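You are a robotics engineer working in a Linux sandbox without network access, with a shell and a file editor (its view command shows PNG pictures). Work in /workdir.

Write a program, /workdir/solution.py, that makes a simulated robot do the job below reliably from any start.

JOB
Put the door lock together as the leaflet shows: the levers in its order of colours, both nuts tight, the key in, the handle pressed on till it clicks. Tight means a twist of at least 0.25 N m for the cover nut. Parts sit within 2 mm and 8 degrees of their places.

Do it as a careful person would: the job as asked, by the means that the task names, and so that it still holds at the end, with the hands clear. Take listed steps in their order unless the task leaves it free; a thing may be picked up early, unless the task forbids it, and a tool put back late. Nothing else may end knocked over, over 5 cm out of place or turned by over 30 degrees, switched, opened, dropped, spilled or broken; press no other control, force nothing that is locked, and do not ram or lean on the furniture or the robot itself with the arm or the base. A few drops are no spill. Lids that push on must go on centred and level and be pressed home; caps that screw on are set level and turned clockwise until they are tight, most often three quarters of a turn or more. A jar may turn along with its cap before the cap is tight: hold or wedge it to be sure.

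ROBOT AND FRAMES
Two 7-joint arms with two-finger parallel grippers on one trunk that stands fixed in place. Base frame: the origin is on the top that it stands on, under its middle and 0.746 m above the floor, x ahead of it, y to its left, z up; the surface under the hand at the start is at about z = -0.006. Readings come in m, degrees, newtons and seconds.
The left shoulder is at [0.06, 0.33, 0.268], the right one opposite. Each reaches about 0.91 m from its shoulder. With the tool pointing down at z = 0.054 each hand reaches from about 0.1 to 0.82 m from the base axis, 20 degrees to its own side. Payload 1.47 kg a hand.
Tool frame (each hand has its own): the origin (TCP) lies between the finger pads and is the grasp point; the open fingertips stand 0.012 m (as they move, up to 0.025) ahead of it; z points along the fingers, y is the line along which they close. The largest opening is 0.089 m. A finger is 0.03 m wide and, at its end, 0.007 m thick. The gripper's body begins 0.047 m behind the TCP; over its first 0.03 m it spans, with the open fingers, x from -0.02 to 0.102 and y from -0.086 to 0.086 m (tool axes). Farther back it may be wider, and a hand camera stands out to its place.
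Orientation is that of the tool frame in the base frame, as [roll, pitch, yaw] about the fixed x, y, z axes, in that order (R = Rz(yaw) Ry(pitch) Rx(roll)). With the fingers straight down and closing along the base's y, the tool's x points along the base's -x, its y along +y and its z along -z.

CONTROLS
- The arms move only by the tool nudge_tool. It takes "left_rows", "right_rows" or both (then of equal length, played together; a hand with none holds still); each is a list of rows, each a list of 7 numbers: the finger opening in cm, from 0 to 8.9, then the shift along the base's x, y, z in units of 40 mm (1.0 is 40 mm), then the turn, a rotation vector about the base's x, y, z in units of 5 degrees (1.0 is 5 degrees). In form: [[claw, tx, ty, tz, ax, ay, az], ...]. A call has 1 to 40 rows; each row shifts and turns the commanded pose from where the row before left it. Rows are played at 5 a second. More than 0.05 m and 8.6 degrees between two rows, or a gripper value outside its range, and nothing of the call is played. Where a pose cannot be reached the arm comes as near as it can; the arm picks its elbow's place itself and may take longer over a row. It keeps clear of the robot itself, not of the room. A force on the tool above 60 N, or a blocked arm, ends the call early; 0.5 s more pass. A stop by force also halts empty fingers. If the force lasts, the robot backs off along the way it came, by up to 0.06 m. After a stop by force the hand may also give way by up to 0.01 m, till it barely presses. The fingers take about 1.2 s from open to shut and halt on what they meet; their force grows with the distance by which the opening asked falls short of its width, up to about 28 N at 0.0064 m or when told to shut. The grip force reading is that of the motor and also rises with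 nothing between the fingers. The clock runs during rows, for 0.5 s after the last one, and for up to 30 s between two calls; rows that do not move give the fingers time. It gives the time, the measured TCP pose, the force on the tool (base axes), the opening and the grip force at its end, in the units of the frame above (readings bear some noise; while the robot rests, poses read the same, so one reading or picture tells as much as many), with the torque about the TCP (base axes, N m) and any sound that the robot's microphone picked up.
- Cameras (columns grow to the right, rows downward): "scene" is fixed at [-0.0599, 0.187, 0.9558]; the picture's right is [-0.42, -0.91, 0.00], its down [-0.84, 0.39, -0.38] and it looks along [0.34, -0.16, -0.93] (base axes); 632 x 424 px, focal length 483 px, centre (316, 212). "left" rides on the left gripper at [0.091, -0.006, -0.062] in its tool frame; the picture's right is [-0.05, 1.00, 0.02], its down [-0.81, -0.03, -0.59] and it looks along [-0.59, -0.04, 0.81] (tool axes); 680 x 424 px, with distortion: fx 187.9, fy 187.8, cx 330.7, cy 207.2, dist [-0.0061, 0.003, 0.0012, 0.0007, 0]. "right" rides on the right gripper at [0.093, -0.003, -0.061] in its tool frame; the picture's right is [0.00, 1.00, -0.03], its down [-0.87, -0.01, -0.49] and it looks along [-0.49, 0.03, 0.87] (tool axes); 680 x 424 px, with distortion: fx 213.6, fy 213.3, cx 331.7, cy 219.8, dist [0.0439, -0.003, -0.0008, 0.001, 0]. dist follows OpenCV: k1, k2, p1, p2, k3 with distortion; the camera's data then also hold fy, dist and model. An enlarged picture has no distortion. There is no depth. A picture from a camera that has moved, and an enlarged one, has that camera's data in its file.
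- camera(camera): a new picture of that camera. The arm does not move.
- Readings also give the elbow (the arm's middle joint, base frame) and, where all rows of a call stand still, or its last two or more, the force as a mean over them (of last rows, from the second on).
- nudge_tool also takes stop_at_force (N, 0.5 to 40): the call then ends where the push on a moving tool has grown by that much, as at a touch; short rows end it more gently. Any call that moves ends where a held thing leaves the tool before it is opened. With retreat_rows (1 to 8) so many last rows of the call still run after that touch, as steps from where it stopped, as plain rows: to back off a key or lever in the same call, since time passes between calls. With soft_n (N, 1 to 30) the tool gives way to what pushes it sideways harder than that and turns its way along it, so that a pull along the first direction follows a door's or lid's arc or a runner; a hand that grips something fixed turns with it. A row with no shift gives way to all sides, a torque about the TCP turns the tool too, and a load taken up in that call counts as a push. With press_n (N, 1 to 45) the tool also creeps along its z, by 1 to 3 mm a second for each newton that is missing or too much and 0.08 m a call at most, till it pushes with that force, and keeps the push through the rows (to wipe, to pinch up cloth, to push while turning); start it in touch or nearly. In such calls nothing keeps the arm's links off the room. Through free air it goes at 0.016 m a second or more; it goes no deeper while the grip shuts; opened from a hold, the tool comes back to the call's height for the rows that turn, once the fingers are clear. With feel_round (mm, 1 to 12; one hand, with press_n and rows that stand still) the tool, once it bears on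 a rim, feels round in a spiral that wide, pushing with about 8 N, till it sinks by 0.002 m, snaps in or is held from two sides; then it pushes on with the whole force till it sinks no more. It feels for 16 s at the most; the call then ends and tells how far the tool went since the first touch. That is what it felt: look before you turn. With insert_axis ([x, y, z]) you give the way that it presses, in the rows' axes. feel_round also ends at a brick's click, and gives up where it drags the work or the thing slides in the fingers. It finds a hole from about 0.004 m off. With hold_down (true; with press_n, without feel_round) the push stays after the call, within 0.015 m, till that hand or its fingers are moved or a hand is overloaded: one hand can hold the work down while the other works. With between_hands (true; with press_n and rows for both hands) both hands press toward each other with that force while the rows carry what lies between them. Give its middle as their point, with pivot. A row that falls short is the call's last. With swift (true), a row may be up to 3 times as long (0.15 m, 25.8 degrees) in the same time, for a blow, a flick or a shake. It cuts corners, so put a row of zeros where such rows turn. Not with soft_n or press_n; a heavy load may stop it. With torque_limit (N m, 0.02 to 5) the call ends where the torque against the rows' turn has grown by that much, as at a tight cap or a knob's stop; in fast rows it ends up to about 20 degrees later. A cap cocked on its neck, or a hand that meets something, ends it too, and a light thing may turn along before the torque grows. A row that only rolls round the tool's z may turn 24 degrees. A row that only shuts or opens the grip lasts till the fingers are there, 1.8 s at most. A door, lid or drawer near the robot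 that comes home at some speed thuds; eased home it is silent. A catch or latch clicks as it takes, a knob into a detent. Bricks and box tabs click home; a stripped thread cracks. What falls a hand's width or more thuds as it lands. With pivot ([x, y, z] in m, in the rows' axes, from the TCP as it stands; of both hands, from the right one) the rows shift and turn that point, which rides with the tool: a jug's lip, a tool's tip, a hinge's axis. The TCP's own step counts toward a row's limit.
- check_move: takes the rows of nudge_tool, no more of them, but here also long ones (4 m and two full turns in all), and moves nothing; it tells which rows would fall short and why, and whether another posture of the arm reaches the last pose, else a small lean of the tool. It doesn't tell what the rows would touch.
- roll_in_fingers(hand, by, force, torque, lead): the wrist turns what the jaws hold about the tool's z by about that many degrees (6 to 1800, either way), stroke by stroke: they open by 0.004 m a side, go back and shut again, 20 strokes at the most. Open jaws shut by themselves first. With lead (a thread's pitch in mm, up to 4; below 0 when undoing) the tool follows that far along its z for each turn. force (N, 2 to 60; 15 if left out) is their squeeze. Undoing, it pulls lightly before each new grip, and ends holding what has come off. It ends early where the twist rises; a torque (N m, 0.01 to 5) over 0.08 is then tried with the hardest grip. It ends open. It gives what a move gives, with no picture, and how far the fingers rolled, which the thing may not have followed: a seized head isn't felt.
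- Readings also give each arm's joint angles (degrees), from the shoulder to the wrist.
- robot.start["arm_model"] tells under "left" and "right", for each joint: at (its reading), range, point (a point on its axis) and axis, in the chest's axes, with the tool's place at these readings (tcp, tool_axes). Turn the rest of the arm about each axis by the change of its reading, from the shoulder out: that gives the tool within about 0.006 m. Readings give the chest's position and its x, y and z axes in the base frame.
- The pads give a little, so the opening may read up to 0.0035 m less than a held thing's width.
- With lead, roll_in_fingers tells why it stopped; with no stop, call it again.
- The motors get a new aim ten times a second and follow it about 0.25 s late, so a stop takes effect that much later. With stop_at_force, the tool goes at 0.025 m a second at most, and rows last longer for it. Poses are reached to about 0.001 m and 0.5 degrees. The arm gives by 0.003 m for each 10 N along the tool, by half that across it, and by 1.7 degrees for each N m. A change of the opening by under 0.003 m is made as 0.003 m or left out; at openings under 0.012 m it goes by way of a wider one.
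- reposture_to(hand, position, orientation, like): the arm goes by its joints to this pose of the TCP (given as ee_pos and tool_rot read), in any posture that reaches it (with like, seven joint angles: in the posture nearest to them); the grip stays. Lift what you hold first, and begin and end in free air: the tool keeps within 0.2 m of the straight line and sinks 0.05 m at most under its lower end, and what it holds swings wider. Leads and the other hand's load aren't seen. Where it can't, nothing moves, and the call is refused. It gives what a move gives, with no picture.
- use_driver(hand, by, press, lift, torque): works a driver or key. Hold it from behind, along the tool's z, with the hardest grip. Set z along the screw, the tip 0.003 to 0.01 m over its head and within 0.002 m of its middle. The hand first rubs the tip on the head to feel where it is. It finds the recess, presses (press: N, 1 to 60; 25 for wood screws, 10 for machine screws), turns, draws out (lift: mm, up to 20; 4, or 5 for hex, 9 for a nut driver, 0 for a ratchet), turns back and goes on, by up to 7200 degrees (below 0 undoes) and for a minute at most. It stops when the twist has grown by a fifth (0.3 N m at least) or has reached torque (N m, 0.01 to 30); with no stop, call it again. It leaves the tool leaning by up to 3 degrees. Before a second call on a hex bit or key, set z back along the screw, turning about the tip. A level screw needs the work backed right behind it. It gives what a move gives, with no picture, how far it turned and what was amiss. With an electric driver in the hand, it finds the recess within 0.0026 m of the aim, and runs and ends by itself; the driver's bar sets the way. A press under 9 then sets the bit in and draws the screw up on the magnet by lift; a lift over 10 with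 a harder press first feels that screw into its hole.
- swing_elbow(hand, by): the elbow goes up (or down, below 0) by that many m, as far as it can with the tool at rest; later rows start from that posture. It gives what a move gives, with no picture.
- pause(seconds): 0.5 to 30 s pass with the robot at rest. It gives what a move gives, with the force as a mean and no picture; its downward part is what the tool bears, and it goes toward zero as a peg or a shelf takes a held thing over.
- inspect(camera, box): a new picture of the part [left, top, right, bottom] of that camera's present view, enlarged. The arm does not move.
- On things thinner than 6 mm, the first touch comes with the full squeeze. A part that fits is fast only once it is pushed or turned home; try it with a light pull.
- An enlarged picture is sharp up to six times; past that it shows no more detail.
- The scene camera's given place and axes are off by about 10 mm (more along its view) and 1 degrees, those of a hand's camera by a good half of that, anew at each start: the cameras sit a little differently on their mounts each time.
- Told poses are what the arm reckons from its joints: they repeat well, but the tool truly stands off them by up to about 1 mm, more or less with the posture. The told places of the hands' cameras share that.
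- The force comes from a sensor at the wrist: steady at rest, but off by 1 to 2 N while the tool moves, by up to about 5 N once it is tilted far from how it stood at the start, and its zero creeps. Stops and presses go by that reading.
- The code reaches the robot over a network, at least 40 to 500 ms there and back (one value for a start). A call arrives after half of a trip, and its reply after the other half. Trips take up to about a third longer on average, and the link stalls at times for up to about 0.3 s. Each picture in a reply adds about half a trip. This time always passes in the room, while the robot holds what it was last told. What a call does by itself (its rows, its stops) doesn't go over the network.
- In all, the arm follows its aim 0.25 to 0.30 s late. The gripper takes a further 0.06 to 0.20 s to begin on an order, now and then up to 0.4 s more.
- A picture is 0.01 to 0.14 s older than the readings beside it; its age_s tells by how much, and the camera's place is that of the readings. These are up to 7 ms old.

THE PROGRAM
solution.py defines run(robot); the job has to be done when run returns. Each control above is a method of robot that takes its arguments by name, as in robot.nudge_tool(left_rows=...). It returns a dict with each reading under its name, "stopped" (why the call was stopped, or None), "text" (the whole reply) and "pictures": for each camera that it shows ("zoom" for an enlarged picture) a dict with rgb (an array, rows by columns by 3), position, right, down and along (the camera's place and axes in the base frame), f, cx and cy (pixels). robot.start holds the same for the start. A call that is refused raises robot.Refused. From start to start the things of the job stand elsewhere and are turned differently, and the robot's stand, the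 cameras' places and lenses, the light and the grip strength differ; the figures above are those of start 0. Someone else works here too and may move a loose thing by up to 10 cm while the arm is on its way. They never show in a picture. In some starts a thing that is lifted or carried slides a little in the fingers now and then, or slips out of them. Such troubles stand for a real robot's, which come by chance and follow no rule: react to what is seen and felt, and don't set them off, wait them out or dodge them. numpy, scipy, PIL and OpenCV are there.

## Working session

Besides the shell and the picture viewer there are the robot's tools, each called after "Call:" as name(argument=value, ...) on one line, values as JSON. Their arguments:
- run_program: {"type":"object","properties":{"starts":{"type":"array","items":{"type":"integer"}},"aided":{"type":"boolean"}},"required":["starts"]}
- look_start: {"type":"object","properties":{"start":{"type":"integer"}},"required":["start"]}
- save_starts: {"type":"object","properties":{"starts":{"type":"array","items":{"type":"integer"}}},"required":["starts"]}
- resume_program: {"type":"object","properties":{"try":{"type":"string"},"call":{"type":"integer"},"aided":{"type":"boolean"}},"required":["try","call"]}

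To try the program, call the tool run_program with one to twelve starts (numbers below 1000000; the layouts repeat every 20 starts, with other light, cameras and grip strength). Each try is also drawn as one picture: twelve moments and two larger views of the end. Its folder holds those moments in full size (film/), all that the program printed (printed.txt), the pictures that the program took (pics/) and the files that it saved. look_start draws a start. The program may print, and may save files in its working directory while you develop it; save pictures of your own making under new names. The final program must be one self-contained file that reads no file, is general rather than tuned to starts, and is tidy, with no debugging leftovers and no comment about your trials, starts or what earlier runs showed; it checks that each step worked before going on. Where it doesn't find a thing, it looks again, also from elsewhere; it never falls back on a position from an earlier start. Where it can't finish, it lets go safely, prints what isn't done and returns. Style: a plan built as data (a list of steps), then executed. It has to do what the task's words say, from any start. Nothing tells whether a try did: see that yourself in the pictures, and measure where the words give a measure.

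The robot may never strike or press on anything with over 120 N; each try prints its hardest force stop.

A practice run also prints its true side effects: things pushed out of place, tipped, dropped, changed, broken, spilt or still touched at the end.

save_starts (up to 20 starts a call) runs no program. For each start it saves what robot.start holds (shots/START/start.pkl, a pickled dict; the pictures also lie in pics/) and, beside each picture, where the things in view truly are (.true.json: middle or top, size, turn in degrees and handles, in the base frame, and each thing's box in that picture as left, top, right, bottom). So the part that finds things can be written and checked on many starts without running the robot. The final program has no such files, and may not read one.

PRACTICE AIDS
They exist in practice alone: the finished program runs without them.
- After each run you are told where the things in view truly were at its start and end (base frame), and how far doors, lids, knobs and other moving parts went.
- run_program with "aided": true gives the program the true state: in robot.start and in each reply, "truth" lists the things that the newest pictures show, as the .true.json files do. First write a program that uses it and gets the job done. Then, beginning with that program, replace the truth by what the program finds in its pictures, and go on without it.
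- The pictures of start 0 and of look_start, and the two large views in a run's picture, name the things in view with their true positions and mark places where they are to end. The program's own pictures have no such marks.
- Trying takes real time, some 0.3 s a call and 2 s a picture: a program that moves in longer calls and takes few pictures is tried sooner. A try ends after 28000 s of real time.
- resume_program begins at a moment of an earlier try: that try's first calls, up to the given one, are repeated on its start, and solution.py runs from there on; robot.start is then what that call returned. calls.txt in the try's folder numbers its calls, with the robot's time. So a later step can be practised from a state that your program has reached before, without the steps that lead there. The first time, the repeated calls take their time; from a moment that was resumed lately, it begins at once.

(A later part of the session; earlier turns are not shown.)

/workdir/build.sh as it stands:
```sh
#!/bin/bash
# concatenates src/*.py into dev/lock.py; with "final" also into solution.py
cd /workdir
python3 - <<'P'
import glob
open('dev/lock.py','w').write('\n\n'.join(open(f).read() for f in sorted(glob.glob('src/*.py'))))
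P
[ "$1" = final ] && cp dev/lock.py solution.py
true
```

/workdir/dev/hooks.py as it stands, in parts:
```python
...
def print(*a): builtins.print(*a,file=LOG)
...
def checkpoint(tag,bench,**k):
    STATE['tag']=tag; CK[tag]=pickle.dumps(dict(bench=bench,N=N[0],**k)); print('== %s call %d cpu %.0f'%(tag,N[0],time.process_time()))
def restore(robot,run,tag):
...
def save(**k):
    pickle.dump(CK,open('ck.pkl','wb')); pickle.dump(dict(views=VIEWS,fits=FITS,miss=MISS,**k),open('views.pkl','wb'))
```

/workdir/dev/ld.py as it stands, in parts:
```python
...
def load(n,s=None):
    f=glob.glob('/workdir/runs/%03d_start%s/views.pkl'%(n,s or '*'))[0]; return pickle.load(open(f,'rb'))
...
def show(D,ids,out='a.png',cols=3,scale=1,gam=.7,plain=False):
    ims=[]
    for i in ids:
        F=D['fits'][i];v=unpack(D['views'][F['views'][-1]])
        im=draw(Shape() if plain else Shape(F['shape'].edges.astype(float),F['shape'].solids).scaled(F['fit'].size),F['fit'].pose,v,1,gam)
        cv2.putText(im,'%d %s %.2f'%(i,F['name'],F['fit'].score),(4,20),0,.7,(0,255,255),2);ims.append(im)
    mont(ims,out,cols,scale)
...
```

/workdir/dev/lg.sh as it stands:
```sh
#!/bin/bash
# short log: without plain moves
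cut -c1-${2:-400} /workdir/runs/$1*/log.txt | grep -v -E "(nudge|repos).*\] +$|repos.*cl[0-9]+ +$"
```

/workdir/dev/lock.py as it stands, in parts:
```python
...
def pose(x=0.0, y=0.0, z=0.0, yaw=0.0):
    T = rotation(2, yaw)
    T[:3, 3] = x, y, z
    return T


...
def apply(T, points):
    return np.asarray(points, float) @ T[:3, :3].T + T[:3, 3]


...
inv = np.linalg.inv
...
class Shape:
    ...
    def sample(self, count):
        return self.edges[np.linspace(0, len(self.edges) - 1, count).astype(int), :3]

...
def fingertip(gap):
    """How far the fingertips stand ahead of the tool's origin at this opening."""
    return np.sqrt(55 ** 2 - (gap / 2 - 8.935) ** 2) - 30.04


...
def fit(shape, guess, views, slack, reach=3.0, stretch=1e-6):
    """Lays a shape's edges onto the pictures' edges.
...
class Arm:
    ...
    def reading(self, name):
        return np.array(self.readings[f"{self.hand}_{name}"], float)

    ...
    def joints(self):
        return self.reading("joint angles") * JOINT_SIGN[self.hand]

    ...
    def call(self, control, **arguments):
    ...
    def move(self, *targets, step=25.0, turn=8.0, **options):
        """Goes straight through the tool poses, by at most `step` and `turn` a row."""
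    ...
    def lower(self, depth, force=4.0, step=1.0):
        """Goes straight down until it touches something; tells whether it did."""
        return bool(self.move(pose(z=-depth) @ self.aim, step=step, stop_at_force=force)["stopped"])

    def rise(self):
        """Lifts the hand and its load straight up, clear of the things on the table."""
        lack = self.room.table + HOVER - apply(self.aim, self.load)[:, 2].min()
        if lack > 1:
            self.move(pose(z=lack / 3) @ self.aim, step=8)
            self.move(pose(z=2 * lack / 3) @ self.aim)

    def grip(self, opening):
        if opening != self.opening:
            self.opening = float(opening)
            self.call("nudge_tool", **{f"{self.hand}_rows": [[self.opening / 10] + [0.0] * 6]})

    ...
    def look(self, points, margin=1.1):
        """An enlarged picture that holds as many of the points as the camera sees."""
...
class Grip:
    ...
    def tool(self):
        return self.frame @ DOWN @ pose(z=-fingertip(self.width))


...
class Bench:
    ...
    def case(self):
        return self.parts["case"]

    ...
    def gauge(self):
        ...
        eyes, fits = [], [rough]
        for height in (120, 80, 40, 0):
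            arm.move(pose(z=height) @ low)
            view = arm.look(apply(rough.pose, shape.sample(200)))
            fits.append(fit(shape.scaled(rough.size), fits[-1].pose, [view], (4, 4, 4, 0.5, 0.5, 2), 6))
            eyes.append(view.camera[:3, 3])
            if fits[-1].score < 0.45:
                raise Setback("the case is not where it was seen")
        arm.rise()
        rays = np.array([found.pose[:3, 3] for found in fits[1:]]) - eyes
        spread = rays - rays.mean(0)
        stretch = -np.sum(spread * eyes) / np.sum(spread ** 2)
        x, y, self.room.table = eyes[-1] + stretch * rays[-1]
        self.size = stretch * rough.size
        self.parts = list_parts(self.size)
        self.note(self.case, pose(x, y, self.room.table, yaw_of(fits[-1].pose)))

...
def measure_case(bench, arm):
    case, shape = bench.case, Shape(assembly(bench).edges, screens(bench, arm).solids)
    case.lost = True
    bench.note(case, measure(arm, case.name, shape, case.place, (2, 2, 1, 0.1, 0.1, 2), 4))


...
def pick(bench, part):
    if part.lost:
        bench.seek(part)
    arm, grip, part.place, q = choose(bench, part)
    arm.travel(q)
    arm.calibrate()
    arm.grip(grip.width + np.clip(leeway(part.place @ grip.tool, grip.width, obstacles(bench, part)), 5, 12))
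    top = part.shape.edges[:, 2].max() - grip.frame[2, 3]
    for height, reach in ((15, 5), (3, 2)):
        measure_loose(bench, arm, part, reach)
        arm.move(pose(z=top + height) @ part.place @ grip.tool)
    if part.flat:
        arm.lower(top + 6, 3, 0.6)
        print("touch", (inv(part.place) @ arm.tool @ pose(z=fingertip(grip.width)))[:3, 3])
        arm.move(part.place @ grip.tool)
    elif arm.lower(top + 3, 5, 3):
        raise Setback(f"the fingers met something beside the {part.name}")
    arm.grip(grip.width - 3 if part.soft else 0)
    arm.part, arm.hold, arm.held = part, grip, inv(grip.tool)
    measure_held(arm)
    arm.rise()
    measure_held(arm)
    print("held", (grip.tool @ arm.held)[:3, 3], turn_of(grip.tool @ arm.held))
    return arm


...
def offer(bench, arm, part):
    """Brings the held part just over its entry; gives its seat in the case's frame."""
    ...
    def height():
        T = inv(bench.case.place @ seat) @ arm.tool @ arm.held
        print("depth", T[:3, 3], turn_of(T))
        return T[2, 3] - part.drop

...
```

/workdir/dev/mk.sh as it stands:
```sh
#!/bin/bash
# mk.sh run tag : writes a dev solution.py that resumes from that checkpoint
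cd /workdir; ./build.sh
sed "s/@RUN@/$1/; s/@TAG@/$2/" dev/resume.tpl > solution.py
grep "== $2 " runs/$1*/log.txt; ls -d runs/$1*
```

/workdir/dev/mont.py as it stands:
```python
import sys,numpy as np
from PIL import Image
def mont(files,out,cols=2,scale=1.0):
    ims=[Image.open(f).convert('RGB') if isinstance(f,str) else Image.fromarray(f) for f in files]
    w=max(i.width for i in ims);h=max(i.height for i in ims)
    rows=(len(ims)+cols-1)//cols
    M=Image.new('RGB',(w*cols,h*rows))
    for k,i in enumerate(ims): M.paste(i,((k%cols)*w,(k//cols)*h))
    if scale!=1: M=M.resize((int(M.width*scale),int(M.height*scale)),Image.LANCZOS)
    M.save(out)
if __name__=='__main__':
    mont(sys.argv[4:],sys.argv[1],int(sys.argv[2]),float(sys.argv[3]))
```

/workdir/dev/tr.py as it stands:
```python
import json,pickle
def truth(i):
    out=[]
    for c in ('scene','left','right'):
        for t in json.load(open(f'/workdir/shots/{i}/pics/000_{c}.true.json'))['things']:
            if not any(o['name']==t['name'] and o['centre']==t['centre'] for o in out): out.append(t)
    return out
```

Call:
resume_program(try="014_start31", call=123)

```text
start 31: the program ran to its end; ended at 545 s after 240 calls; force stops 0; side effects: none; picture: runs/016_start31/film.png
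truly, at the start (base frame, m): lock case middle [0.33, -0.294, 0.019], turned -68.0 degrees; red lock lever middle [0.312, -0.144, 0.016], turned 126.0 degrees; yellow lock lever middle [0.354, -0.117, 0.016], turned 121.0 degrees; green lock lever middle [0.458, -0.074, 0.016], turned -87.0 degrees; blue lock lever middle [0.408, -0.097, 0.016], turned 124.0 degrees; latch bolt middle [0.448, -0.26, 0.009], turned -88.0 degrees; dead bolt middle [0.531, -0.261, 0.009], turned -72.0 degrees; brass follower middle [0.484, -0.002, 0.012], turned -71.0 degrees; nylon spacer middle [0.294, 0.033, 0.002], turned -82.0 degrees; handle rose middle [0.371, -0.021, 0.003], turned -114.0 degrees; lock cover middle [0.378, -0.527, 0.022], turned 106.0 degrees; square spindle middle [0.476, -0.432, 0.031], turned -174.0 degrees; door key middle [0.485, -0.484, 0.039], turned -79.0 degrees; coil spring middle [0.485, -0.564, 0.026], turned 120.0 degrees; cover nut middle [0.541, -0.009, 0.009], turned 118.0 degrees; cover nut middle [0.258, -0.017, 0.009], turned 62.0 degrees
truly, at the end (base frame, m): lock case middle [0.331, -0.293, 0.019], turned -68.0 degrees; red lock lever middle [0.325, -0.309, 0.008], turned -68.0 degrees; yellow lock lever middle [0.325, -0.309, 0.011], turned -68.0 degrees; green lock lever middle [0.325, -0.309, 0.013], turned -68.0 degrees; blue lock lever middle [0.325, -0.309, 0.016], turned -68.0 degrees; latch bolt middle [0.363, -0.293, 0.012], turned -68.0 degrees; dead bolt middle [0.333, -0.327, 0.012], turned -68.0 degrees; brass follower middle [0.327, -0.242, 0.015], turned -68.0 degrees; handle rose middle [0.371, -0.021, 0.003], turned -114.0 degrees; lock cover middle [0.331, -0.293, 0.03], turned -68.0 degrees; cover nut middle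 [0.541, -0.009, 0.009], turned 118.0 degrees; cover nut middle [0.258, -0.017, 0.009], turned 62.0 degrees; lever rest middle [0.382, -0.11, 0.007], turned -65.0 degrees; cover rest middle [0.358, -0.53, 0.008], turned -90.0 degrees; parts block middle [0.512, -0.495, 0.027], turned -79.0 degrees; door lock leaflet middle [0.681, -0.341, 0.138], turned -88.0 degrees
```

```bash
cd /workdir && dev/lg.sh 016
```

```text
== spring call 124 cpu 0
      fit0 v0 spring: 0.57 seen 339 [-0.12 -0.22 -0.48] [ 0.   -0.01 -0.91] 
      fit1 v1 spring: 0.62 seen 341 [-0.33 -0.51 -0.88] [ 0.   -0.01 -0.34] 
   #133 t208 r nudge [ 485.  -565.5   47.4] g30.9 F [-0.4 -0.1  1.9] {'stop_at_force': 5} 
      fit2 v2 spring: 0.57 seen 337 [-1.82  0.06 -0.43] [-0.06 -0.11 -0.12] 
      fit3 v3 spring: 0.54 seen 336 [-1.02 -0.02 -0.26] [-0.08 -0.02 -0.09] 
PRINT held [-0.07 -2.51  0.27] [ 0.03 -0.29 -0.29]
      fit4 v4 spring: 0.51 seen 338 [-0.39 -0.04 -0.21] [-0.04  0.02 -0.03] 
      fit5 v5 case: 0.70 seen 1443 [-1.88 -0.69 -0.77] [ 0.05  0.06 -0.2 ] 
      fit6 v6 spring: 0.50 seen 337 [-0.51 -0.04 -0.31] [ 0.03  0.01 -0.1 ] 
      fit7 v7 case: 0.72 seen 1153 [ 0.5  -0.3  -0.06] [ 0.03  0.03 -0.06] 
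PRINT depth [-0.15 -0.78 16.57] [-0.1  -0.2  -0.16]
   #146 t225 r nudge [ 370.7 -322.3   45.9] g26.7 F [-0.2  0.   0.5] {'stop_at_force': 4.0} stopped in row 9 (right hand) TOUCH
PRINT depth [ 0.22  0.13 10.47] [-0.1  -0.2  -0.26]
      fit8 v8 case: 0.70 seen 1465 [-0.27  0.62  0.11] [0.02 0.06 0.06] 
      fit9 v9 spring: 0.60 seen 340 [-0.6   1.17 -0.04] [-0.    0.03  0.2 ] 
PRINT FITTED spring [-0.6   1.17 -0.04] [-0.    0.03  0.2 ]
== dead bolt call 151 cpu 1
      fit10 v10 dead bolt: 0.81 seen 363 [ 0.13 -1.73 -0.16] [-0.11 -0.13 -0.6 ] 
      fit11 v11 dead bolt: 0.80 seen 342 [ 0.26 -0.07 -0.13] [ 0.01 -0.08 -0.12] 
   #158 t242 r nudge [ 541.9 -297.7   30.7] g44.7 F [-0.2 -0.2 -0.3] {'stop_at_force': 5} 
      fit12 v12 dead bolt: 0.78 seen 331 [ 0.23  0.36 -0.45] [ 0.09  0.05 -0.28] 
      fit13 v13 dead bolt: 0.82 seen 331 [-0.17  0.01 -0.61] [ 0.13 -0.29 -0.05] 
PRINT held [ 0.26 -0.32  0.02] [-0.22 -0.06 -0.28]
      fit14 v14 dead bolt: 0.83 seen 331 [ 0.21  0.09 -0.81] [ 0.11 -0.22 -0.06] 
      fit15 v15 case: 0.71 seen 1610 [ 0.7  -0.07  0.18] [-0.15 -0.01 -0.01] 
      fit16 v16 dead bolt: 0.84 seen 331 [-0.04  0.06 -0.21] [-0.02  0.1   0.17] 
      fit17 v17 case: 0.71 seen 959 [ 0.01 -0.11 -0.6 ] [-0.11  0.02  0.06] 
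PRINT depth [-0.16  0.25 23.95] [0.16 0.19 0.18]
   #171 t257 r nudge [ 344.2 -361.4   55.5] g33.3 F [ 0.  -0.2 -2.3] {'stop_at_force': 4.0} stopped in row 4 (right hand) TOUCH
PRINT depth [-0.18  0.47 23.45] [0.16 0.19 0.18]
      fit18 v18 dead bolt: 0.84 seen 331 [-0.42  0.29 -0.26] [-0.01 -0.09  0.05] 
   #173 t264 r nudge [ 344.2 -363.    33.7] g33.3 F [-0.2 -0.1 -2.2] {'press_n': 5, 'feel_round': 3} the right tool went since the first touch: [-0.001, -0.0018, -0.0214] stopped in row 1 (right hand): it sank and bears again, or is held from two sides; the commanded pose is now the measured one
      fit19 v19 dead bolt: 0.74 seen 331 [-0.8   0.22 -0.24] [0.1  0.17 0.07] 
PRINT depth [1.67 0.59 1.23] [-0.27 -0.07 -0.14]
      fit20 v20 case: 0.69 seen 1699 [1.06 0.66 0.44] [-0.11  0.    0.3 ] 
      fit21 v21 dead bolt: 0.78 seen 338 [0.19 0.48 0.01] [-0.03  0.1  -0.22] 
PRINT FITTED dead bolt [ 0.17  0.4  -0.03] [-0.03  0.1  -0.22]
== red lever call 179 cpu 2
      fit22 v22 red lever: 0.89 seen 204 [ 1.7   0.98 -0.51] [ 0.02 -0.07 -0.46] 
      fit23 v23 red lever: 0.87 seen 186 [-0.57 -0.16 -0.06] [ 0.04 -0.18 -0.02] 
   #186 t284 r nudge [ 301.  -130.6   38.5] g37.5 F [-0.3 -0.3  0.4] {'stop_at_force': 3} stopped in row 14 (right hand) TOUCH
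PRINT touch [39.87  0.03 -0.99]
      fit24 v24 red lever: 0.86 seen 162 [-0.51  0.07  0.09] [ 0.01  0.04 -0.21] 
      fit25 v25 red lever: 0.86 seen 161 [ 0.    0.01 -0.04] [ 0.05 -0.47 -0.03] 
PRINT held [ 0.   -0.06  0.58] [ 0.09 -0.3  -0.2 ]
      fit26 v26 red lever: 0.85 seen 169 [ 0.35  0.23 -0.12] [-0.03 -0.19 -0.32] 
      fit27 v27 case: 0.66 seen 1453 [-0.63  0.11 -0.27] [ 0.02 -0.06  0.03] 
      fit28 v28 red lever: 0.83 seen 165 [ 0.61 -0.13 -0.23] [ 0.07 -0.2   0.25] 
      fit29 v29 case: 0.65 seen 1011 [ 0.56 -0.46  0.1 ] [ 0.02 -0.1  -0.06] 
PRINT depth [-0.58 -0.79 20.72] [ 0.08  0.14 -0.12]
   #200 t305 r nudge [ 330.9 -327.3   31.5] g23.1 F [-0.2  0.   0.3] {'stop_at_force': 4.0} stopped in row 22 (right hand) TOUCH
PRINT depth [-0.47  0.11  2.42] [ 0.08  0.14 -0.22]
      fit30 v30 case: 0.67 seen 1475 [-1.62  0.7  -0.2 ] [ 0.01 -0.04 -0.25] 
      fit31 v31 red lever: 0.89 seen 192 [-0.54 -0.    0.03] [0.05 0.11 0.34] 
PRINT FITTED red lever [-0.54 -0.13  0.07] [0.05 0.11 0.34]
== yellow lever call 205 cpu 3
      fit32 v32 yellow lever: 0.88 seen 204 [ 1.38  0.75 -0.37] [ 0.01 -0.08 -0.49] 
      fit33 v33 yellow lever: 0.86 seen 186 [-0.8  -0.09 -0.12] [ 0.04 -0.14  0.  ] 
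   #212 t323 r nudge [ 345.9 -102.2   38.6] g36.0 F [-0.2  0.1  0.3] {'stop_at_force': 3} stopped in row 15 (right hand) TOUCH
PRINT touch [39.93 -0.49 -0.88]
      fit34 v34 yellow lever: 0.85 seen 165 [-0.19  0.16  0.05] [ 0.05  0.36 -0.08] 
      fit35 v35 yellow lever: 0.83 seen 164 [0.09 0.06 0.09] [ 0.04 -0.22  0.09] 
PRINT held [-0.52 -0.24  0.17] [ 0.12  0.27 -0.05]
      fit36 v36 yellow lever: 0.83 seen 170 [ 0.24  0.12 -0.02] [-0.04 -0.18 -0.12] 
      fit37 v37 case: 0.65 seen 1469 [-0.12  0.05  0.11] [ 0.02 -0.01  0.04] 
      fit38 v38 yellow lever: 0.83 seen 168 [-0.03  0.16 -0.08] [ 0.04 -0.06 -0.06] 
      fit39 v39 case: 0.65 seen 1030 [ 0.03 -0.18 -0.04] [ 0.01 -0.04 -0.05] 
PRINT depth [-0.7  -0.11 18.04] [-0.05  0.22 -0.17]
   #226 t344 r nudge [ 331.4 -326.6   34. ] g23.1 F [-0.1  0.   0. ] {'stop_at_force': 4.0} stopped in row 20 (right hand) TOUCH
PRINT depth [0.5  0.34 1.44] [-0.05  0.22 -0.27]
      fit40 v40 case: 0.65 seen 1479 [-0.28  0.51  0.13] [-0.01  0.02 -0.1 ] 
      fit41 v41 yellow lever: 0.86 seen 192 [-0.68  0.38  0.05] [0.03 0.18 0.13] 
PRINT FITTED yellow lever [-0.68  0.33  0.12] [0.03 0.18 0.13]
== green lever call 231 cpu 4
      fit42 v42 green lever: 0.94 seen 203 [-1.04 -0.    0.06] [ 0.01 -0.01 -0.24] 
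      fit43 v43 green lever: 0.92 seen 185 [-0.28 -0.37 -0.11] [ 0.01 -0.1   0.04] 
   #239 t363 l nudge [459.3 -92.9  39.4] g31.5 F [ 0.3 -0.6  0.7] {'stop_at_force': 3} stopped in row 15 (left hand) TOUCH
PRINT touch [40.01  0.26 -0.44]
   #241 t365 l nudge [459.3 -92.9  40.9] g0.0 F [-0.2 -0.3  0. ]  stopped in row 1 (left hand): the held thing left the tool; the commanded pose is now the measured one
      fit44 v44 green lever: 0.17 seen 31 [ 0.71  0.   -0.07] [-0.    0.12 -0.  ] 
PRINT the green lever is not where it should be
      fit45 v45 green lever: 0.19 seen 204 [ 2.61 -2.2  -0.14] [ 0.    0.01 -0.21] 
PRINT the green lever is not where it should be
   cand green lever 0.87(473,-54,-85) 0.38(396,98,177) 0.37(352,101,-2) 0.36(308,-176,24) 0.32(617,-129,-177)
      fit46 v50 green lever: 0.94 seen 204 [0.61 0.75 0.04] [ 0.   -0.02  0.15] 
      fit47 v51 green lever: 0.93 seen 185 [-0.62  0.11  0.14] [ 0.02 -0.08  0.09] 
   #262 t399 l nudge [477.7 -94.5  38.8] g36.0 F [-0.2 -0.1  0.6] {'stop_at_force': 3} stopped in row 15 (left hand) TOUCH
PRINT touch [40.09 -0.09 -1.07]
      fit48 v52 green lever: 0.92 seen 159 [ 0.15 -0.09 -0.02] [ 0.06 -0.09  0.2 ] 
      fit49 v53 green lever: 0.89 seen 162 [ 0.3   0.16 -0.03] [ 0.1  -0.1  -0.25] 
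PRINT held [-0.33 -0.22 -0.01] [ 0.08 -0.04 -0.1 ]
      fit50 v54 green lever: 0.84 seen 163 [ 1.17  0.18 -0.21] [ 0.01 -0.56 -0.31] 
      fit51 v55 case: 0.63 seen 1519 [1.08 0.32 0.63] [ 0.02 -0.08  0.41] 
      fit52 v56 green lever: 0.86 seen 158 [ 0.12  0.18 -0.25] [0.01 0.04 0.18] 
      fit53 v57 case: 0.63 seen 1086 [-0.4  -0.14  0.06] [-0.   -0.11 -0.  ] 
PRINT depth [-0.01 -0.3  15.73] [-0.14  0.04  0.21]
   #276 t417 l nudge [ 331.8 -326.5   37. ] g23.1 F [-0.3 -0.1  0.4] {'stop_at_force': 4.0} stopped in row 18 (left hand) TOUCH
PRINT depth [ 0.86 -0.18  1.46] [-0.04 -0.06  0.21]
      fit54 v58 case: 0.61 seen 1600 [ 0.23  0.34 -0.22] [ 0.01 -0.08 -0.08] 
      fit55 v59 green lever: 0.79 seen 192 [-0.49 -0.18  0.08] [0.03 0.28 0.33] 
PRINT FITTED green lever [-0.49 -0.31  0.18] [0.03 0.28 0.33]
== blue lever call 281 cpu 6
      fit56 v60 blue lever: 0.89 seen 204 [ 0.46 -0.22 -0.44] [ 0.02 -0.1  -0.58] 
      fit57 v61 blue lever: 0.89 seen 186 [-0.29 -0.3  -0.1 ] [ 0.05 -0.1   0.17] 
   #290 t440 r nudge [399.7 -83.   38.4] g36.9 F [ 0.  -0.1  0.5] {'stop_at_force': 3} stopped in row 15 (right hand) TOUCH
PRINT touch [39.75 -0.44 -1.  ]
      fit58 v62 blue lever: 0.87 seen 160 [-0.04 -0.11  0.02] [0.09 0.13 0.  ] 
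      fit59 v63 blue lever: 0.87 seen 160 [-0.18 -0.02  0.07] [ 0.07 -0.29 -0.05] 
PRINT held [-0.15 -0.02  0.49] [ 0.08 -0.11 -0.13]
      fit60 v64 blue lever: 0.88 seen 164 [ 0.27  0.19 -0.13] [-0.02 -0.   -0.04] 
      fit61 v65 case: 0.63 seen 1531 [-0.98 -0.41 -0.34] [-0.01  0.08 -0.33] 
      fit62 v66 blue lever: 0.84 seen 170 [ 0.05  0.22 -0.02] [ 0.05  0.26 -0.44] 
      fit63 v67 case: 0.63 seen 1088 [ 0.18 -0.53 -0.3 ] [-0.03  0.05 -0.03] 
PRINT depth [ 0.18  0.22 13.08] [-0.07  0.18 -0.16]
   #304 t460 r nudge [ 331.5 -326.3   39.2] g23.1 F [-0.1  0.   0.4] {'stop_at_force': 4.0} stopped in row 15 (right hand) TOUCH
PRINT depth [0.4  0.34 1.27] [-0.07  0.18 -0.16]
      fit64 v68 case: 0.65 seen 1551 [-0.44  0.47 -0.07] [-0.01  0.06  0.01] 
      fit65 v69 blue lever: 0.88 seen 197 [-0.72  0.36  0.1 ] [0.03 0.34 0.36] 
PRINT FITTED blue lever [-0.73  0.23  0.23] [0.03 0.34 0.36]
== spacer call 309 cpu 7
      fit66 v70 spacer: 0.79 seen 167 [-0.61  0.27  0.01] [ 0.   -0.01  0.  ] 
      fit67 v71 spacer: 0.87 seen 154 [-0.6  -0.4   0.04] [ 0.01 -0.06 -0.  ] 
   #317 t483 l nudge [294.7  32.3  25. ] g26.1 F [-0.2  0.1  0.6] {'stop_at_force': 3} stopped in row 18 (left hand) TOUCH
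PRINT touch [ 0.14  0.   -0.23]
      fit68 v72 spacer: 0.76 seen 137 [ 0.09  0.32 -0.16] [-0.1  -0.24 -0.  ] 
      fit69 v73 spacer: 0.76 seen 132 [ 0.14 -0.36 -0.03] [ 0.07 -0.2  -0.  ] 
PRINT held [-0.08  0.21  0.2 ] [-0.09 -0.27  0.04]
      fit70 v74 spacer: 0.70 seen 132 [ 0.45 -0.22 -0.13] [ 0.02 -0.2  -0.  ] 
      fit71 v75 case: 0.65 seen 1924 [0.11 1.47 0.83] [0.12 0.03 0.34] 
      fit72 v76 spacer: 0.61 seen 133 [ 0.49  0.23 -0.25] [-0.07 -0.26 -0.  ] 
      fit73 v77 case: 0.62 seen 1783 [-0.07 -0.54  0.18] [ 0.13  0.04 -0.01] 
PRINT depth [ 0.6   0.15 11.24] [-0.06 -0.25 -0.06]
   #331 t501 l nudge [ 317.6 -288.8   43.4] g14.7 F [0.  0.2 0.9] {'stop_at_force': 4.0} stopped in row 13 (left hand) TOUCH
PRINT depth [ 0.39 -0.4   1.14] [-0.06 -0.35 -0.06]
      fit74 v78 case: 0.66 seen 1917 [ 0.09  0.51 -0.18] [ 0.07  0.01 -0.  ] 
      fit75 v79 spacer: 0.79 seen 155 [-0.32 -0.5   0.08] [-0.    0.06  0.  ] 
PRINT FITTED spacer [-0.32 -0.5   0.08] [-0.    0.06  0.  ]
== cover call 336 cpu 9
      fit76 v80 cover: 0.82 seen 357 [ 0.11 -0.02 -0.07] [ 0.1   0.04 -0.14] 
      fit77 v81 cover: 0.82 seen 308 [ 0.05  0.69 -0.28] [-0.14 -0.   -0.  ] 
   #345 t521 r nudge [ 381.6 -522.9   43.4] g26.1 F [ 0.  -0.1  0.2] {'stop_at_force': 5} 
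      fit78 v82 cover: 0.73 seen 286 [-0.17  0.37  0.26] [ 0.27 -0.05  0.01] 
      fit79 v83 cover: 0.73 seen 286 [-0.15  0.44 -0.72] [ 0.37 -0.04  0.02] 
PRINT held [0.15 0.22 0.47] [-0.44  0.06  0.05]
      fit80 v84 cover: 0.77 seen 286 [-0.6   0.08 -0.26] [-0.19 -0.01 -0.2 ] 
      fit81 v85 case: 0.70 seen 376 [ 0.1  -1.97 -0.2 ] [-0.01 -0.   -0.3 ] 
      fit82 v86 cover: 0.75 seen 286 [ 0.19  0.17 -0.11] [-0.    0.01  0.06] 
      fit83 v87 case: 0.69 seen 228 [ 0.29 -0.03 -0.43] [-0.01  0.03 -0.13] 
PRINT depth [-0.02  0.35 17.4 ] [ 0.09 -0.13  0.14]
   #358 t539 r nudge [ 325.5 -299.5   53.3] g15.3 F [-0.2 -0.1 -2.4] {'stop_at_force': 4.0} stopped in row 18 (right hand) TOUCH
PRINT depth [-0.16 -0.32  1.6 ] [ 0.09 -0.13  0.14]
      fit84 v88 case: 0.20 seen 1891 [-0.61  0.48  0.1 ] [ 0.04  0.02 -0.01] 
      fit85 v89 cover: 0.86 seen 339 [-0.01 -0.75  0.14] [-0.34  0.26  0.27] 
PRINT FITTED cover [-0.04 -0.79  0.14] [-0.34  0.26  0.27]
== first nut call 363 cpu 10
```

```bash
cd /workdir/dev && export OMP_NUM_THREADS=1 && python3 -c "
from ld import *
D=load(16)
show(D,[1,2,6,9,43,44,45,74,83],cols=3,scale=.85)
M=np.array(D['miss'])
for m in M[:45]: print(m[:4],end='')
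"
```

```text
[-126.     -0.27   -0.01   -0.01][-127.     -0.04    0.     -0.23][130.     0.21  -0.19  -0.35][132.     0.1    0.08   0.53][133.     0.5   -0.02   0.84][136.    -0.2   -0.12  -0.71][137.     0.3    0.18  -0.1 ][-139.     -0.25   -0.05    0.27][142.    -1.08   0.14  -0.29][145.    -0.78  -0.08   0.01][148.    -0.1    0.2   -0.05][149.    -0.6    0.2    0.05][-152.      0.57    0.39   -0.3 ][155.    -0.39  -0.69  -0.62][157.     0.15  -0.85   0.18][158.     0.35  -0.35  -0.01][161.     0.35   0.15   0.36][162.    -0.05  -0.55   0.19][-164.      0.29   -0.46    0.34][167.    -0.34   0.78  -0.31][170.     0.18   0.13  -0.39][176.     0.4   -0.1   -0.18][177.     1.1   -0.3    0.26][-180.     -0.39   -0.12   -0.25][183.    -0.58   0.11  -0.41][185.     0.08   0.03  -0.27][187.     0.38   0.43  -0.19][190.    -0.32   0.13  -0.26][191.    -0.52   0.33  -0.31][-193.     -0.18    0.38    0.16][196.    -0.19   0.16   0.19][199.    -1.03   0.15  -0.28][202.     0.3   -0.4   -0.42][203.     0.2   -0.2    0.65][-206.     -0.1     0.28    0.05][209.    -0.37  -0.57  -0.28][211.     0.5   -0.18   0.14][213.     0.    -0.58  -0.38][216.    -0.2   -0.08  -0.35][217.    -0.5   -0.58  -0.18][-219.     -0.06   -0.41   -0.27][222.    -0.02  -0.22  -0.42][225.    -0.41   0.49  -0.33][228.    -0.4    0.5    0.26][229.    -0.2    0.5    0.49]
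```

View /workdir/dev/a.png

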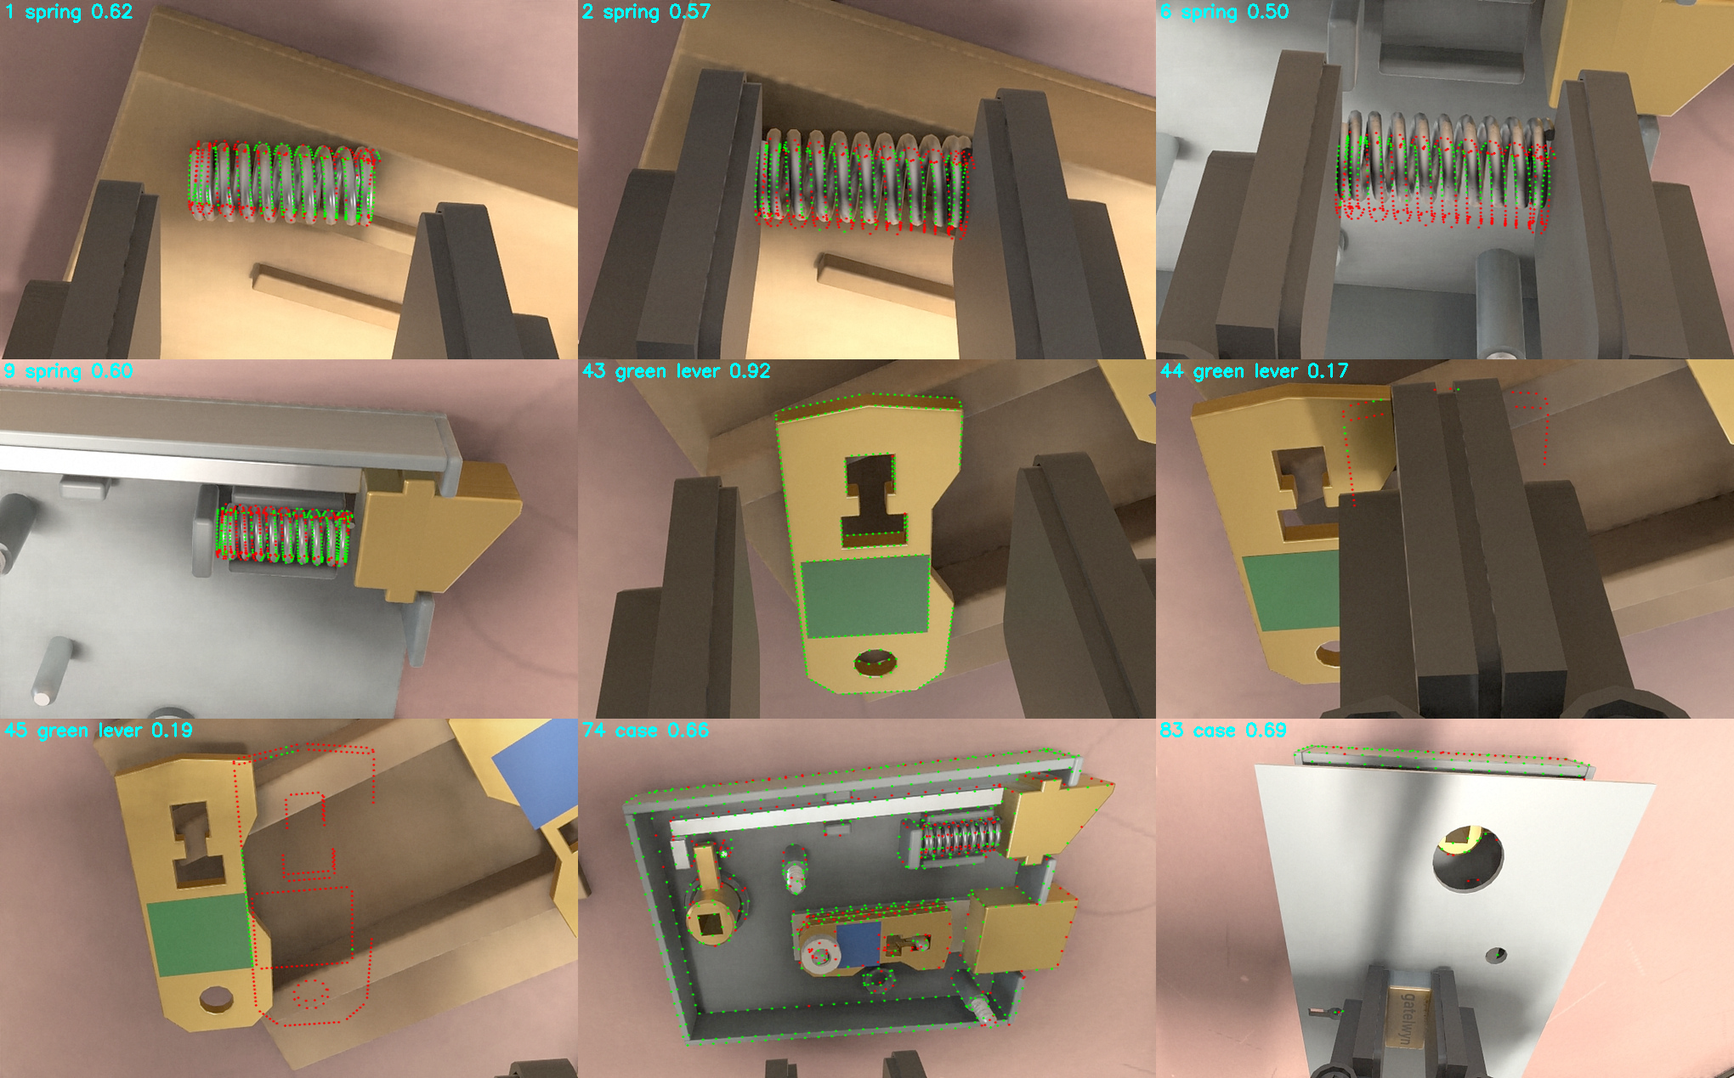

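```bash
cd /workdir && export OMP_NUM_THREADS=1
python3 - <<'E'
s=open('src/70_steps.py').read()
s=s.replace('''        print("touch", (inv(part.place) @ arm.tool @ pose(z=fingertip(grip.width)))[:3, 3])
        arm.move(part.place @ grip.tool)
''','')
s=s.replace("    arm.part, arm.hold, arm.held = part, grip, inv(grip.tool)\n","    arm.part, arm.hold, arm.held = part, grip, pose(z=(arm.tool - part.place @ grip.tool)[2, 3]) @ inv(grip.tool)\n")
s=s.replace("    arm.rise()\n    measure_case(bench, arm)\n","    arm.rise()\n    part.fitted = seat\n    measure_case(bench, arm)\n")
open('src/70_steps.py','w').write(s)
E
./build.sh
cat > solution.py <<'E'
import sys; sys.path.insert(0,'/workdir/dev')
import hooks
from lock import *
from hooks import both as print
def run(robot):
    try:
        D=hooks.restore(robot,'016','first nut'); b=D['bench']; order=D['order']
        p=b.parts['first nut']; arm=pick(b,p); seat=offer(b,arm,p)
        arm.lower(16); print('depth',(inv(b.case.place@seat)@arm.tool@arm.held)[:3,3])
        hooks.checkpoint('on stud',b,order=order,seat=seat)
        g=inv(b.case.place)@arm.tool@arm.held
        for k in range(6):
            r=arm.call('roll_in_fingers',hand=arm.hand,by=360,force=15,torque=.35,lead=1.5); arm.aim=arm.tool
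            print(arm.joints,arm.reading('wrist_torque'))
            measure_case(b,arm)
            f=fit(p.shape,b.case.place@g,[arm.look(apply(b.case.place@g,p.shape.sample(50)),2)],(.2,.2,3,.3,.3,.01),5); g=inv(b.case.place)@f.pose; print('nut',g[:3,3]-seat[:3,3])
            if r['stopped']: break
    finally: hooks.save()
E
```

```text
(no output)
```

Call:
resume_program(try="016_start31", call=363)

```text
start 31: the program ran to its end; ended at 758 s after 41 calls; force stops 0; side effects: none; picture: runs/017_start31/film.png
truly, at the start (base frame, m): lock case middle [0.33, -0.294, 0.019], turned -68.0 degrees; red lock lever middle [0.312, -0.144, 0.016], turned 126.0 degrees; yellow lock lever middle [0.354, -0.117, 0.016], turned 121.0 degrees; green lock lever middle [0.458, -0.074, 0.016], turned -87.0 degrees; blue lock lever middle [0.408, -0.097, 0.016], turned 124.0 degrees; latch bolt middle [0.448, -0.26, 0.009], turned -88.0 degrees; dead bolt middle [0.531, -0.261, 0.009], turned -72.0 degrees; brass follower middle [0.484, -0.002, 0.012], turned -71.0 degrees; nylon spacer middle [0.294, 0.033, 0.002], turned -82.0 degrees; handle rose middle [0.371, -0.021, 0.003], turned -114.0 degrees; lock cover middle [0.378, -0.527, 0.022], turned 106.0 degrees; square spindle middle [0.476, -0.432, 0.031], turned -174.0 degrees; door key middle [0.485, -0.484, 0.039], turned -79.0 degrees; coil spring middle [0.485, -0.564, 0.026], turned 120.0 degrees; cover nut middle [0.541, -0.009, 0.009], turned 118.0 degrees; cover nut middle [0.258, -0.017, 0.009], turned 62.0 degrees
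truly, at the end (base frame, m): lock case middle [0.334, -0.292, 0.019], turned -75.0 degrees; red lock lever middle [0.327, -0.306, 0.008], turned -75.0 degrees; yellow lock lever middle [0.327, -0.306, 0.011], turned -75.0 degrees; green lock lever middle [0.326, -0.306, 0.013], turned -75.0 degrees; blue lock lever middle [0.327, -0.306, 0.016], turned -74.0 degrees; latch bolt middle [0.366, -0.295, 0.012], turned -75.0 degrees; dead bolt middle [0.332, -0.326, 0.012], turned -75.0 degrees; brass follower middle [0.336, -0.24, 0.015], turned -74.0 degrees; handle rose middle [0.371, -0.021, 0.003], turned -114.0 degrees; lock cover middle [0.334, -0.292, 0.03], turned -76.0 degrees; cover nut middle [0.351, -0.27, 0.037], turned 81.0 degrees; cover nut middle [0.258, -0.017, 0.009], turned 62.0 degrees; lever rest middle [0.382, -0.11, 0.007], turned -65.0 degrees; cover rest middle [0.358, -0.53, 0.008], turned -90.0 degrees; parts block middle [0.512, -0.495, 0.027], turned -79.0 degrees; door lock leaflet middle [0.681, -0.341, 0.138], turned -88.0 degrees
```

```bash
cd /workdir && dev/lg.sh 017 600
```

```text
      fit0 v0 first nut: 0.81 seen 175 [-0.8  -0.88  0.11] [ 0.01  0.   -0.  ] 
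      fit1 v1 first nut: 0.88 seen 156 [-0.31 -0.09 -0.03] [ 0.   -0.01  0.  ] 
   #373 t564 l nudge [541.2  -9.3  35.6] g33.9 F [-0.1  0.2  0.4] {'stop_at_force': 5} 
      fit2 v2 first nut: 0.78 seen 148 [ 0.13 -0.04 -0.15] [-0.   -0.14  0.02] 
      fit3 v3 first nut: 0.75 seen 148 [ 0.06  0.24 -0.23] [-0.13 -0.12  0.02] 
PRINT held [-0.06 -0.   -0.39] [-0.11 -0.22  0.05]
      fit4 v4 first nut: 0.70 seen 147 [ 0.33  0.44 -0.3 ] [-0.13 -0.06  0.02] 
      fit5 v5 case: 0.66 seen 455 [1.06 0.24 0.78] [-0.01 -0.04  0.39] 
      fit6 v6 first nut: 0.72 seen 139 [ 0.49 -0.06 -0.13] [ 0.09 -0.64 -0.01] 
      fit7 v7 case: 0.67 seen 406 [-0.25  0.08  0.22] [-0.01 -0.06  0.  ] 
   #386 t580 l nudge [ 345.3 -269.5   69.1] g22.5 F [0.  0.2 0.6] {'stop_at_force': 4.0} stopped in row 10 (left hand) TOUCH
PRINT depth [0.34 0.03 6.71]
== on stud call 386 cpu 2
   #387 t608 l roll_ [ 346.2 -269.7   67.7] g33.3 F [-0.1  0.   0. ] {'by': 360, 'force': 15, 'torque': 0.35, 'lead': 1.5} fingers rolled: 360.0 strokes: 4
PRINT [-57.1  48.8 -11.7  72.8  11.7  59.2  57.6] [-0.01 -0.03  0.  ]
      fit8 v8 case: 0.65 seen 336 [0.71 0.62 0.01] [-0.01 -0.05 -0.68] 
      fit9 v9 run: 0.79 seen 146 [-0.01 -0.2  -1.53] [ 0.12 -0.1   0.  ] 
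PRINT nut [ 0.01 -0.37  5.18]
   #390 t637 l roll_ [ 345.8 -268.6   67.6] g34.5 F [-0.2  0.   0.2] {'by': 360, 'force': 15, 'torque': 0.35, 'lead': 1.5} fingers rolled: 360.0 strokes: 4
PRINT [-53.2  49.  -17.5  73.8  17.1  59.   54.7] [-0.01 -0.03  0.  ]
      fit10 v10 case: 0.65 seen 334 [-1.29  0.2   0.11] [-0.01 -0.04 -0.67] 
      fit11 v11 run: 0.81 seen 146 [-0.01 -0.03 -0.94] [ 0.01 -0.08 -0.  ] 
PRINT nut [-0.02 -0.37  4.24]
   #393 t667 l roll_ [ 346.7 -269.5   67.2] g33.3 F [-0.3 -0.3 -0.2] {'by': 360, 'force': 15, 'torque': 0.35, 'lead': 1.5} fingers rolled: 360.0 strokes: 4
PRINT [-51.6  49.2 -20.1  74.3  20.5  58.4  53. ] [ 0.02 -0.05  0.  ]
      fit12 v12 case: 0.59 seen 325 [0.3  1.86 0.1 ] [-0.02 -0.03 -1.44] 
      fit13 v13 run: 0.79 seen 146 [ 0.02 -0.21 -1.15] [ 0.12 -0.02 -0.  ] 
PRINT nut [-0.19 -0.5   3.09]
   #396 t697 l roll_ [ 348.2 -268.6   65.9] g34.5 F [-0.3  0.   0.2] {'by': 360, 'force': 15, 'torque': 0.35, 'lead': 1.5} fingers rolled: 360.0 strokes: 4
PRINT [-50.5  48.9 -21.5  75.6  22.4  57.3  52.3] [-0.02 -0.05 -0.01]
      fit14 v14 case: 0.61 seen 304 [-0.95  1.73 -0.06] [-0.01 -0.03 -2.  ] 
      fit15 v15 run: 0.79 seen 145 [ 0.03 -0.26 -0.92] [ 0.16 -0.   -0.  ] 
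PRINT nut [-0.39 -0.66  2.17]
   #399 t727 l roll_ [ 348.5 -268.7   65.9] g34.5 F [-0.2 -0.3 -0.3] {'by': 360, 'force': 15, 'torque': 0.35, 'lead': 1.5} fingers rolled: 360.0 strokes: 4
PRINT [-49.8  48.5 -22.3  76.6  23.5  56.3  51.8] [ 0.02 -0.03  0.  ]
      fit16 v16 case: 0.64 seen 298 [ 0.34  0.25 -0.02] [-0.02 -0.05 -1.04] 
      fit17 v17 run: 0.79 seen 145 [ 0.03 -0.24 -0.96] [0.12 0.01 0.  ] 
PRINT nut [-0.57 -0.81  1.21]
   #402 t757 l roll_ [ 348.5 -269.7   65.8] g34.5 F [-0.1  0.2 -0.2] {'by': 360, 'force': 15, 'torque': 0.35, 'lead': 1.5} fingers rolled: 360.0 strokes: 4
PRINT [-49.7  48.2 -22.5  77.5  24.8  55.2  51.2] [-0.05 -0.01 -0.01]
      fit18 v18 case: 0.65 seen 295 [ 0.79 -0.78  0.02] [-0.03 -0.02 -1.44] 
      fit19 v19 run: 0.79 seen 145 [ 0.01  0.04 -0.93] [-0.08 -0.01 -0.  ] 
PRINT nut [-0.52 -0.79  0.29]
```

```bash
cd /workdir && cat > solution.py <<'E'
import sys; sys.path.insert(0,'/workdir/dev')
import hooks
from lock import *
from hooks import both as print
def run(robot):
    try:
        D=hooks.restore(robot,'017','on stud'); b=D['bench']; order=D['order']; seat=D['seat']
        p=b.parts['first nut']; arm=b.arms[0]
        g=inv(b.case.place)@arm.tool@arm.held; arm.part=None
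        def roll(by,turn=24,**k):
            n=int(abs(by)/90)+1
            return arm.move(*[arm.aim@pose(yaw=by*(i+1)/n) for i in range(n)],turn=turn,**k)
        def see():
            nonlocal g
            p.fitted=g; measure_case(b,arm)
            f=fit(p.shape,b.case.place@g,[arm.look(apply(b.case.place@g,p.shape.sample(50)),2)],(.5,.5,3,.3,.3,.01),5); g=inv(b.case.place)@f.pose; print('nut',g[:3,3]-seat[:3,3],(inv(arm.tool)@f.pose)[:3,3],arm.joints)
            return f.pose
        for k in range(12):
            arm.grip(30); roll(-130-arm.joints[6])
            T=see(); A=arm.aim.copy(); A[:3,3]=(T@arm.hold.tool)[:3,3]; arm.move(A); arm.grip(0)
            r=roll(260,24 if g[2,3]-seat[2,3]>1.3 else 5,torque_limit=.08)
            print(arm.joints,arm.reading('wrist_torque'))
            if r['stopped']: break
        see()
        hooks.checkpoint('snug',b,order=order,seat=seat)
        for k in range(8):
            r=roll(4,2,torque_limit=.3); print(arm.joints,arm.reading('wrist_torque')); see()
    finally: hooks.save()
E
```

```text
(no output)
```

Call:
resume_program(try="017_start31", call=386)

```text
start 31: the program ran to its end; ended at 720 s after 90 calls; force stops 0; side effects: lock nut is still touched; picture: runs/018_start31/film.png
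truly, at the start (base frame, m): lock case middle [0.33, -0.294, 0.019], turned -68.0 degrees; red lock lever middle [0.312, -0.144, 0.016], turned 126.0 degrees; yellow lock lever middle [0.354, -0.117, 0.016], turned 121.0 degrees; green lock lever middle [0.458, -0.074, 0.016], turned -87.0 degrees; blue lock lever middle [0.408, -0.097, 0.016], turned 124.0 degrees; latch bolt middle [0.448, -0.26, 0.009], turned -88.0 degrees; dead bolt middle [0.531, -0.261, 0.009], turned -72.0 degrees; brass follower middle [0.484, -0.002, 0.012], turned -71.0 degrees; nylon spacer middle [0.294, 0.033, 0.002], turned -82.0 degrees; handle rose middle [0.371, -0.021, 0.003], turned -114.0 degrees; lock cover middle [0.378, -0.527, 0.022], turned 106.0 degrees; square spindle middle [0.476, -0.432, 0.031], turned -174.0 degrees; door key middle [0.485, -0.484, 0.039], turned -79.0 degrees; coil spring middle [0.485, -0.564, 0.026], turned 120.0 degrees; cover nut middle [0.541, -0.009, 0.009], turned 118.0 degrees; cover nut middle [0.258, -0.017, 0.009], turned 62.0 degrees
truly, at the end (base frame, m): lock case middle [0.327, -0.279, 0.019], turned -99.0 degrees; latch bolt middle [0.356, -0.296, 0.012], turned -99.0 degrees; dead bolt middle [0.312, -0.31, 0.012], turned -99.0 degrees; brass follower middle [0.35, -0.233, 0.015], turned -98.0 degrees; handle rose middle [0.371, -0.021, 0.003], turned -114.0 degrees; lock cover middle [0.327, -0.279, 0.03], turned -99.0 degrees; cover nut middle [0.353, -0.266, 0.037], turned 40.0 degrees; cover nut middle [0.258, -0.017, 0.009], turned 62.0 degrees; lever rest middle [0.382, -0.11, 0.007], turned -65.0 degrees; cover rest middle [0.358, -0.53, 0.008], turned -90.0 degrees; parts block middle [0.512, -0.495, 0.027], turned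 -79.0 degrees; door lock leaflet middle [0.681, -0.341, 0.138], turned -88.0 degrees
```

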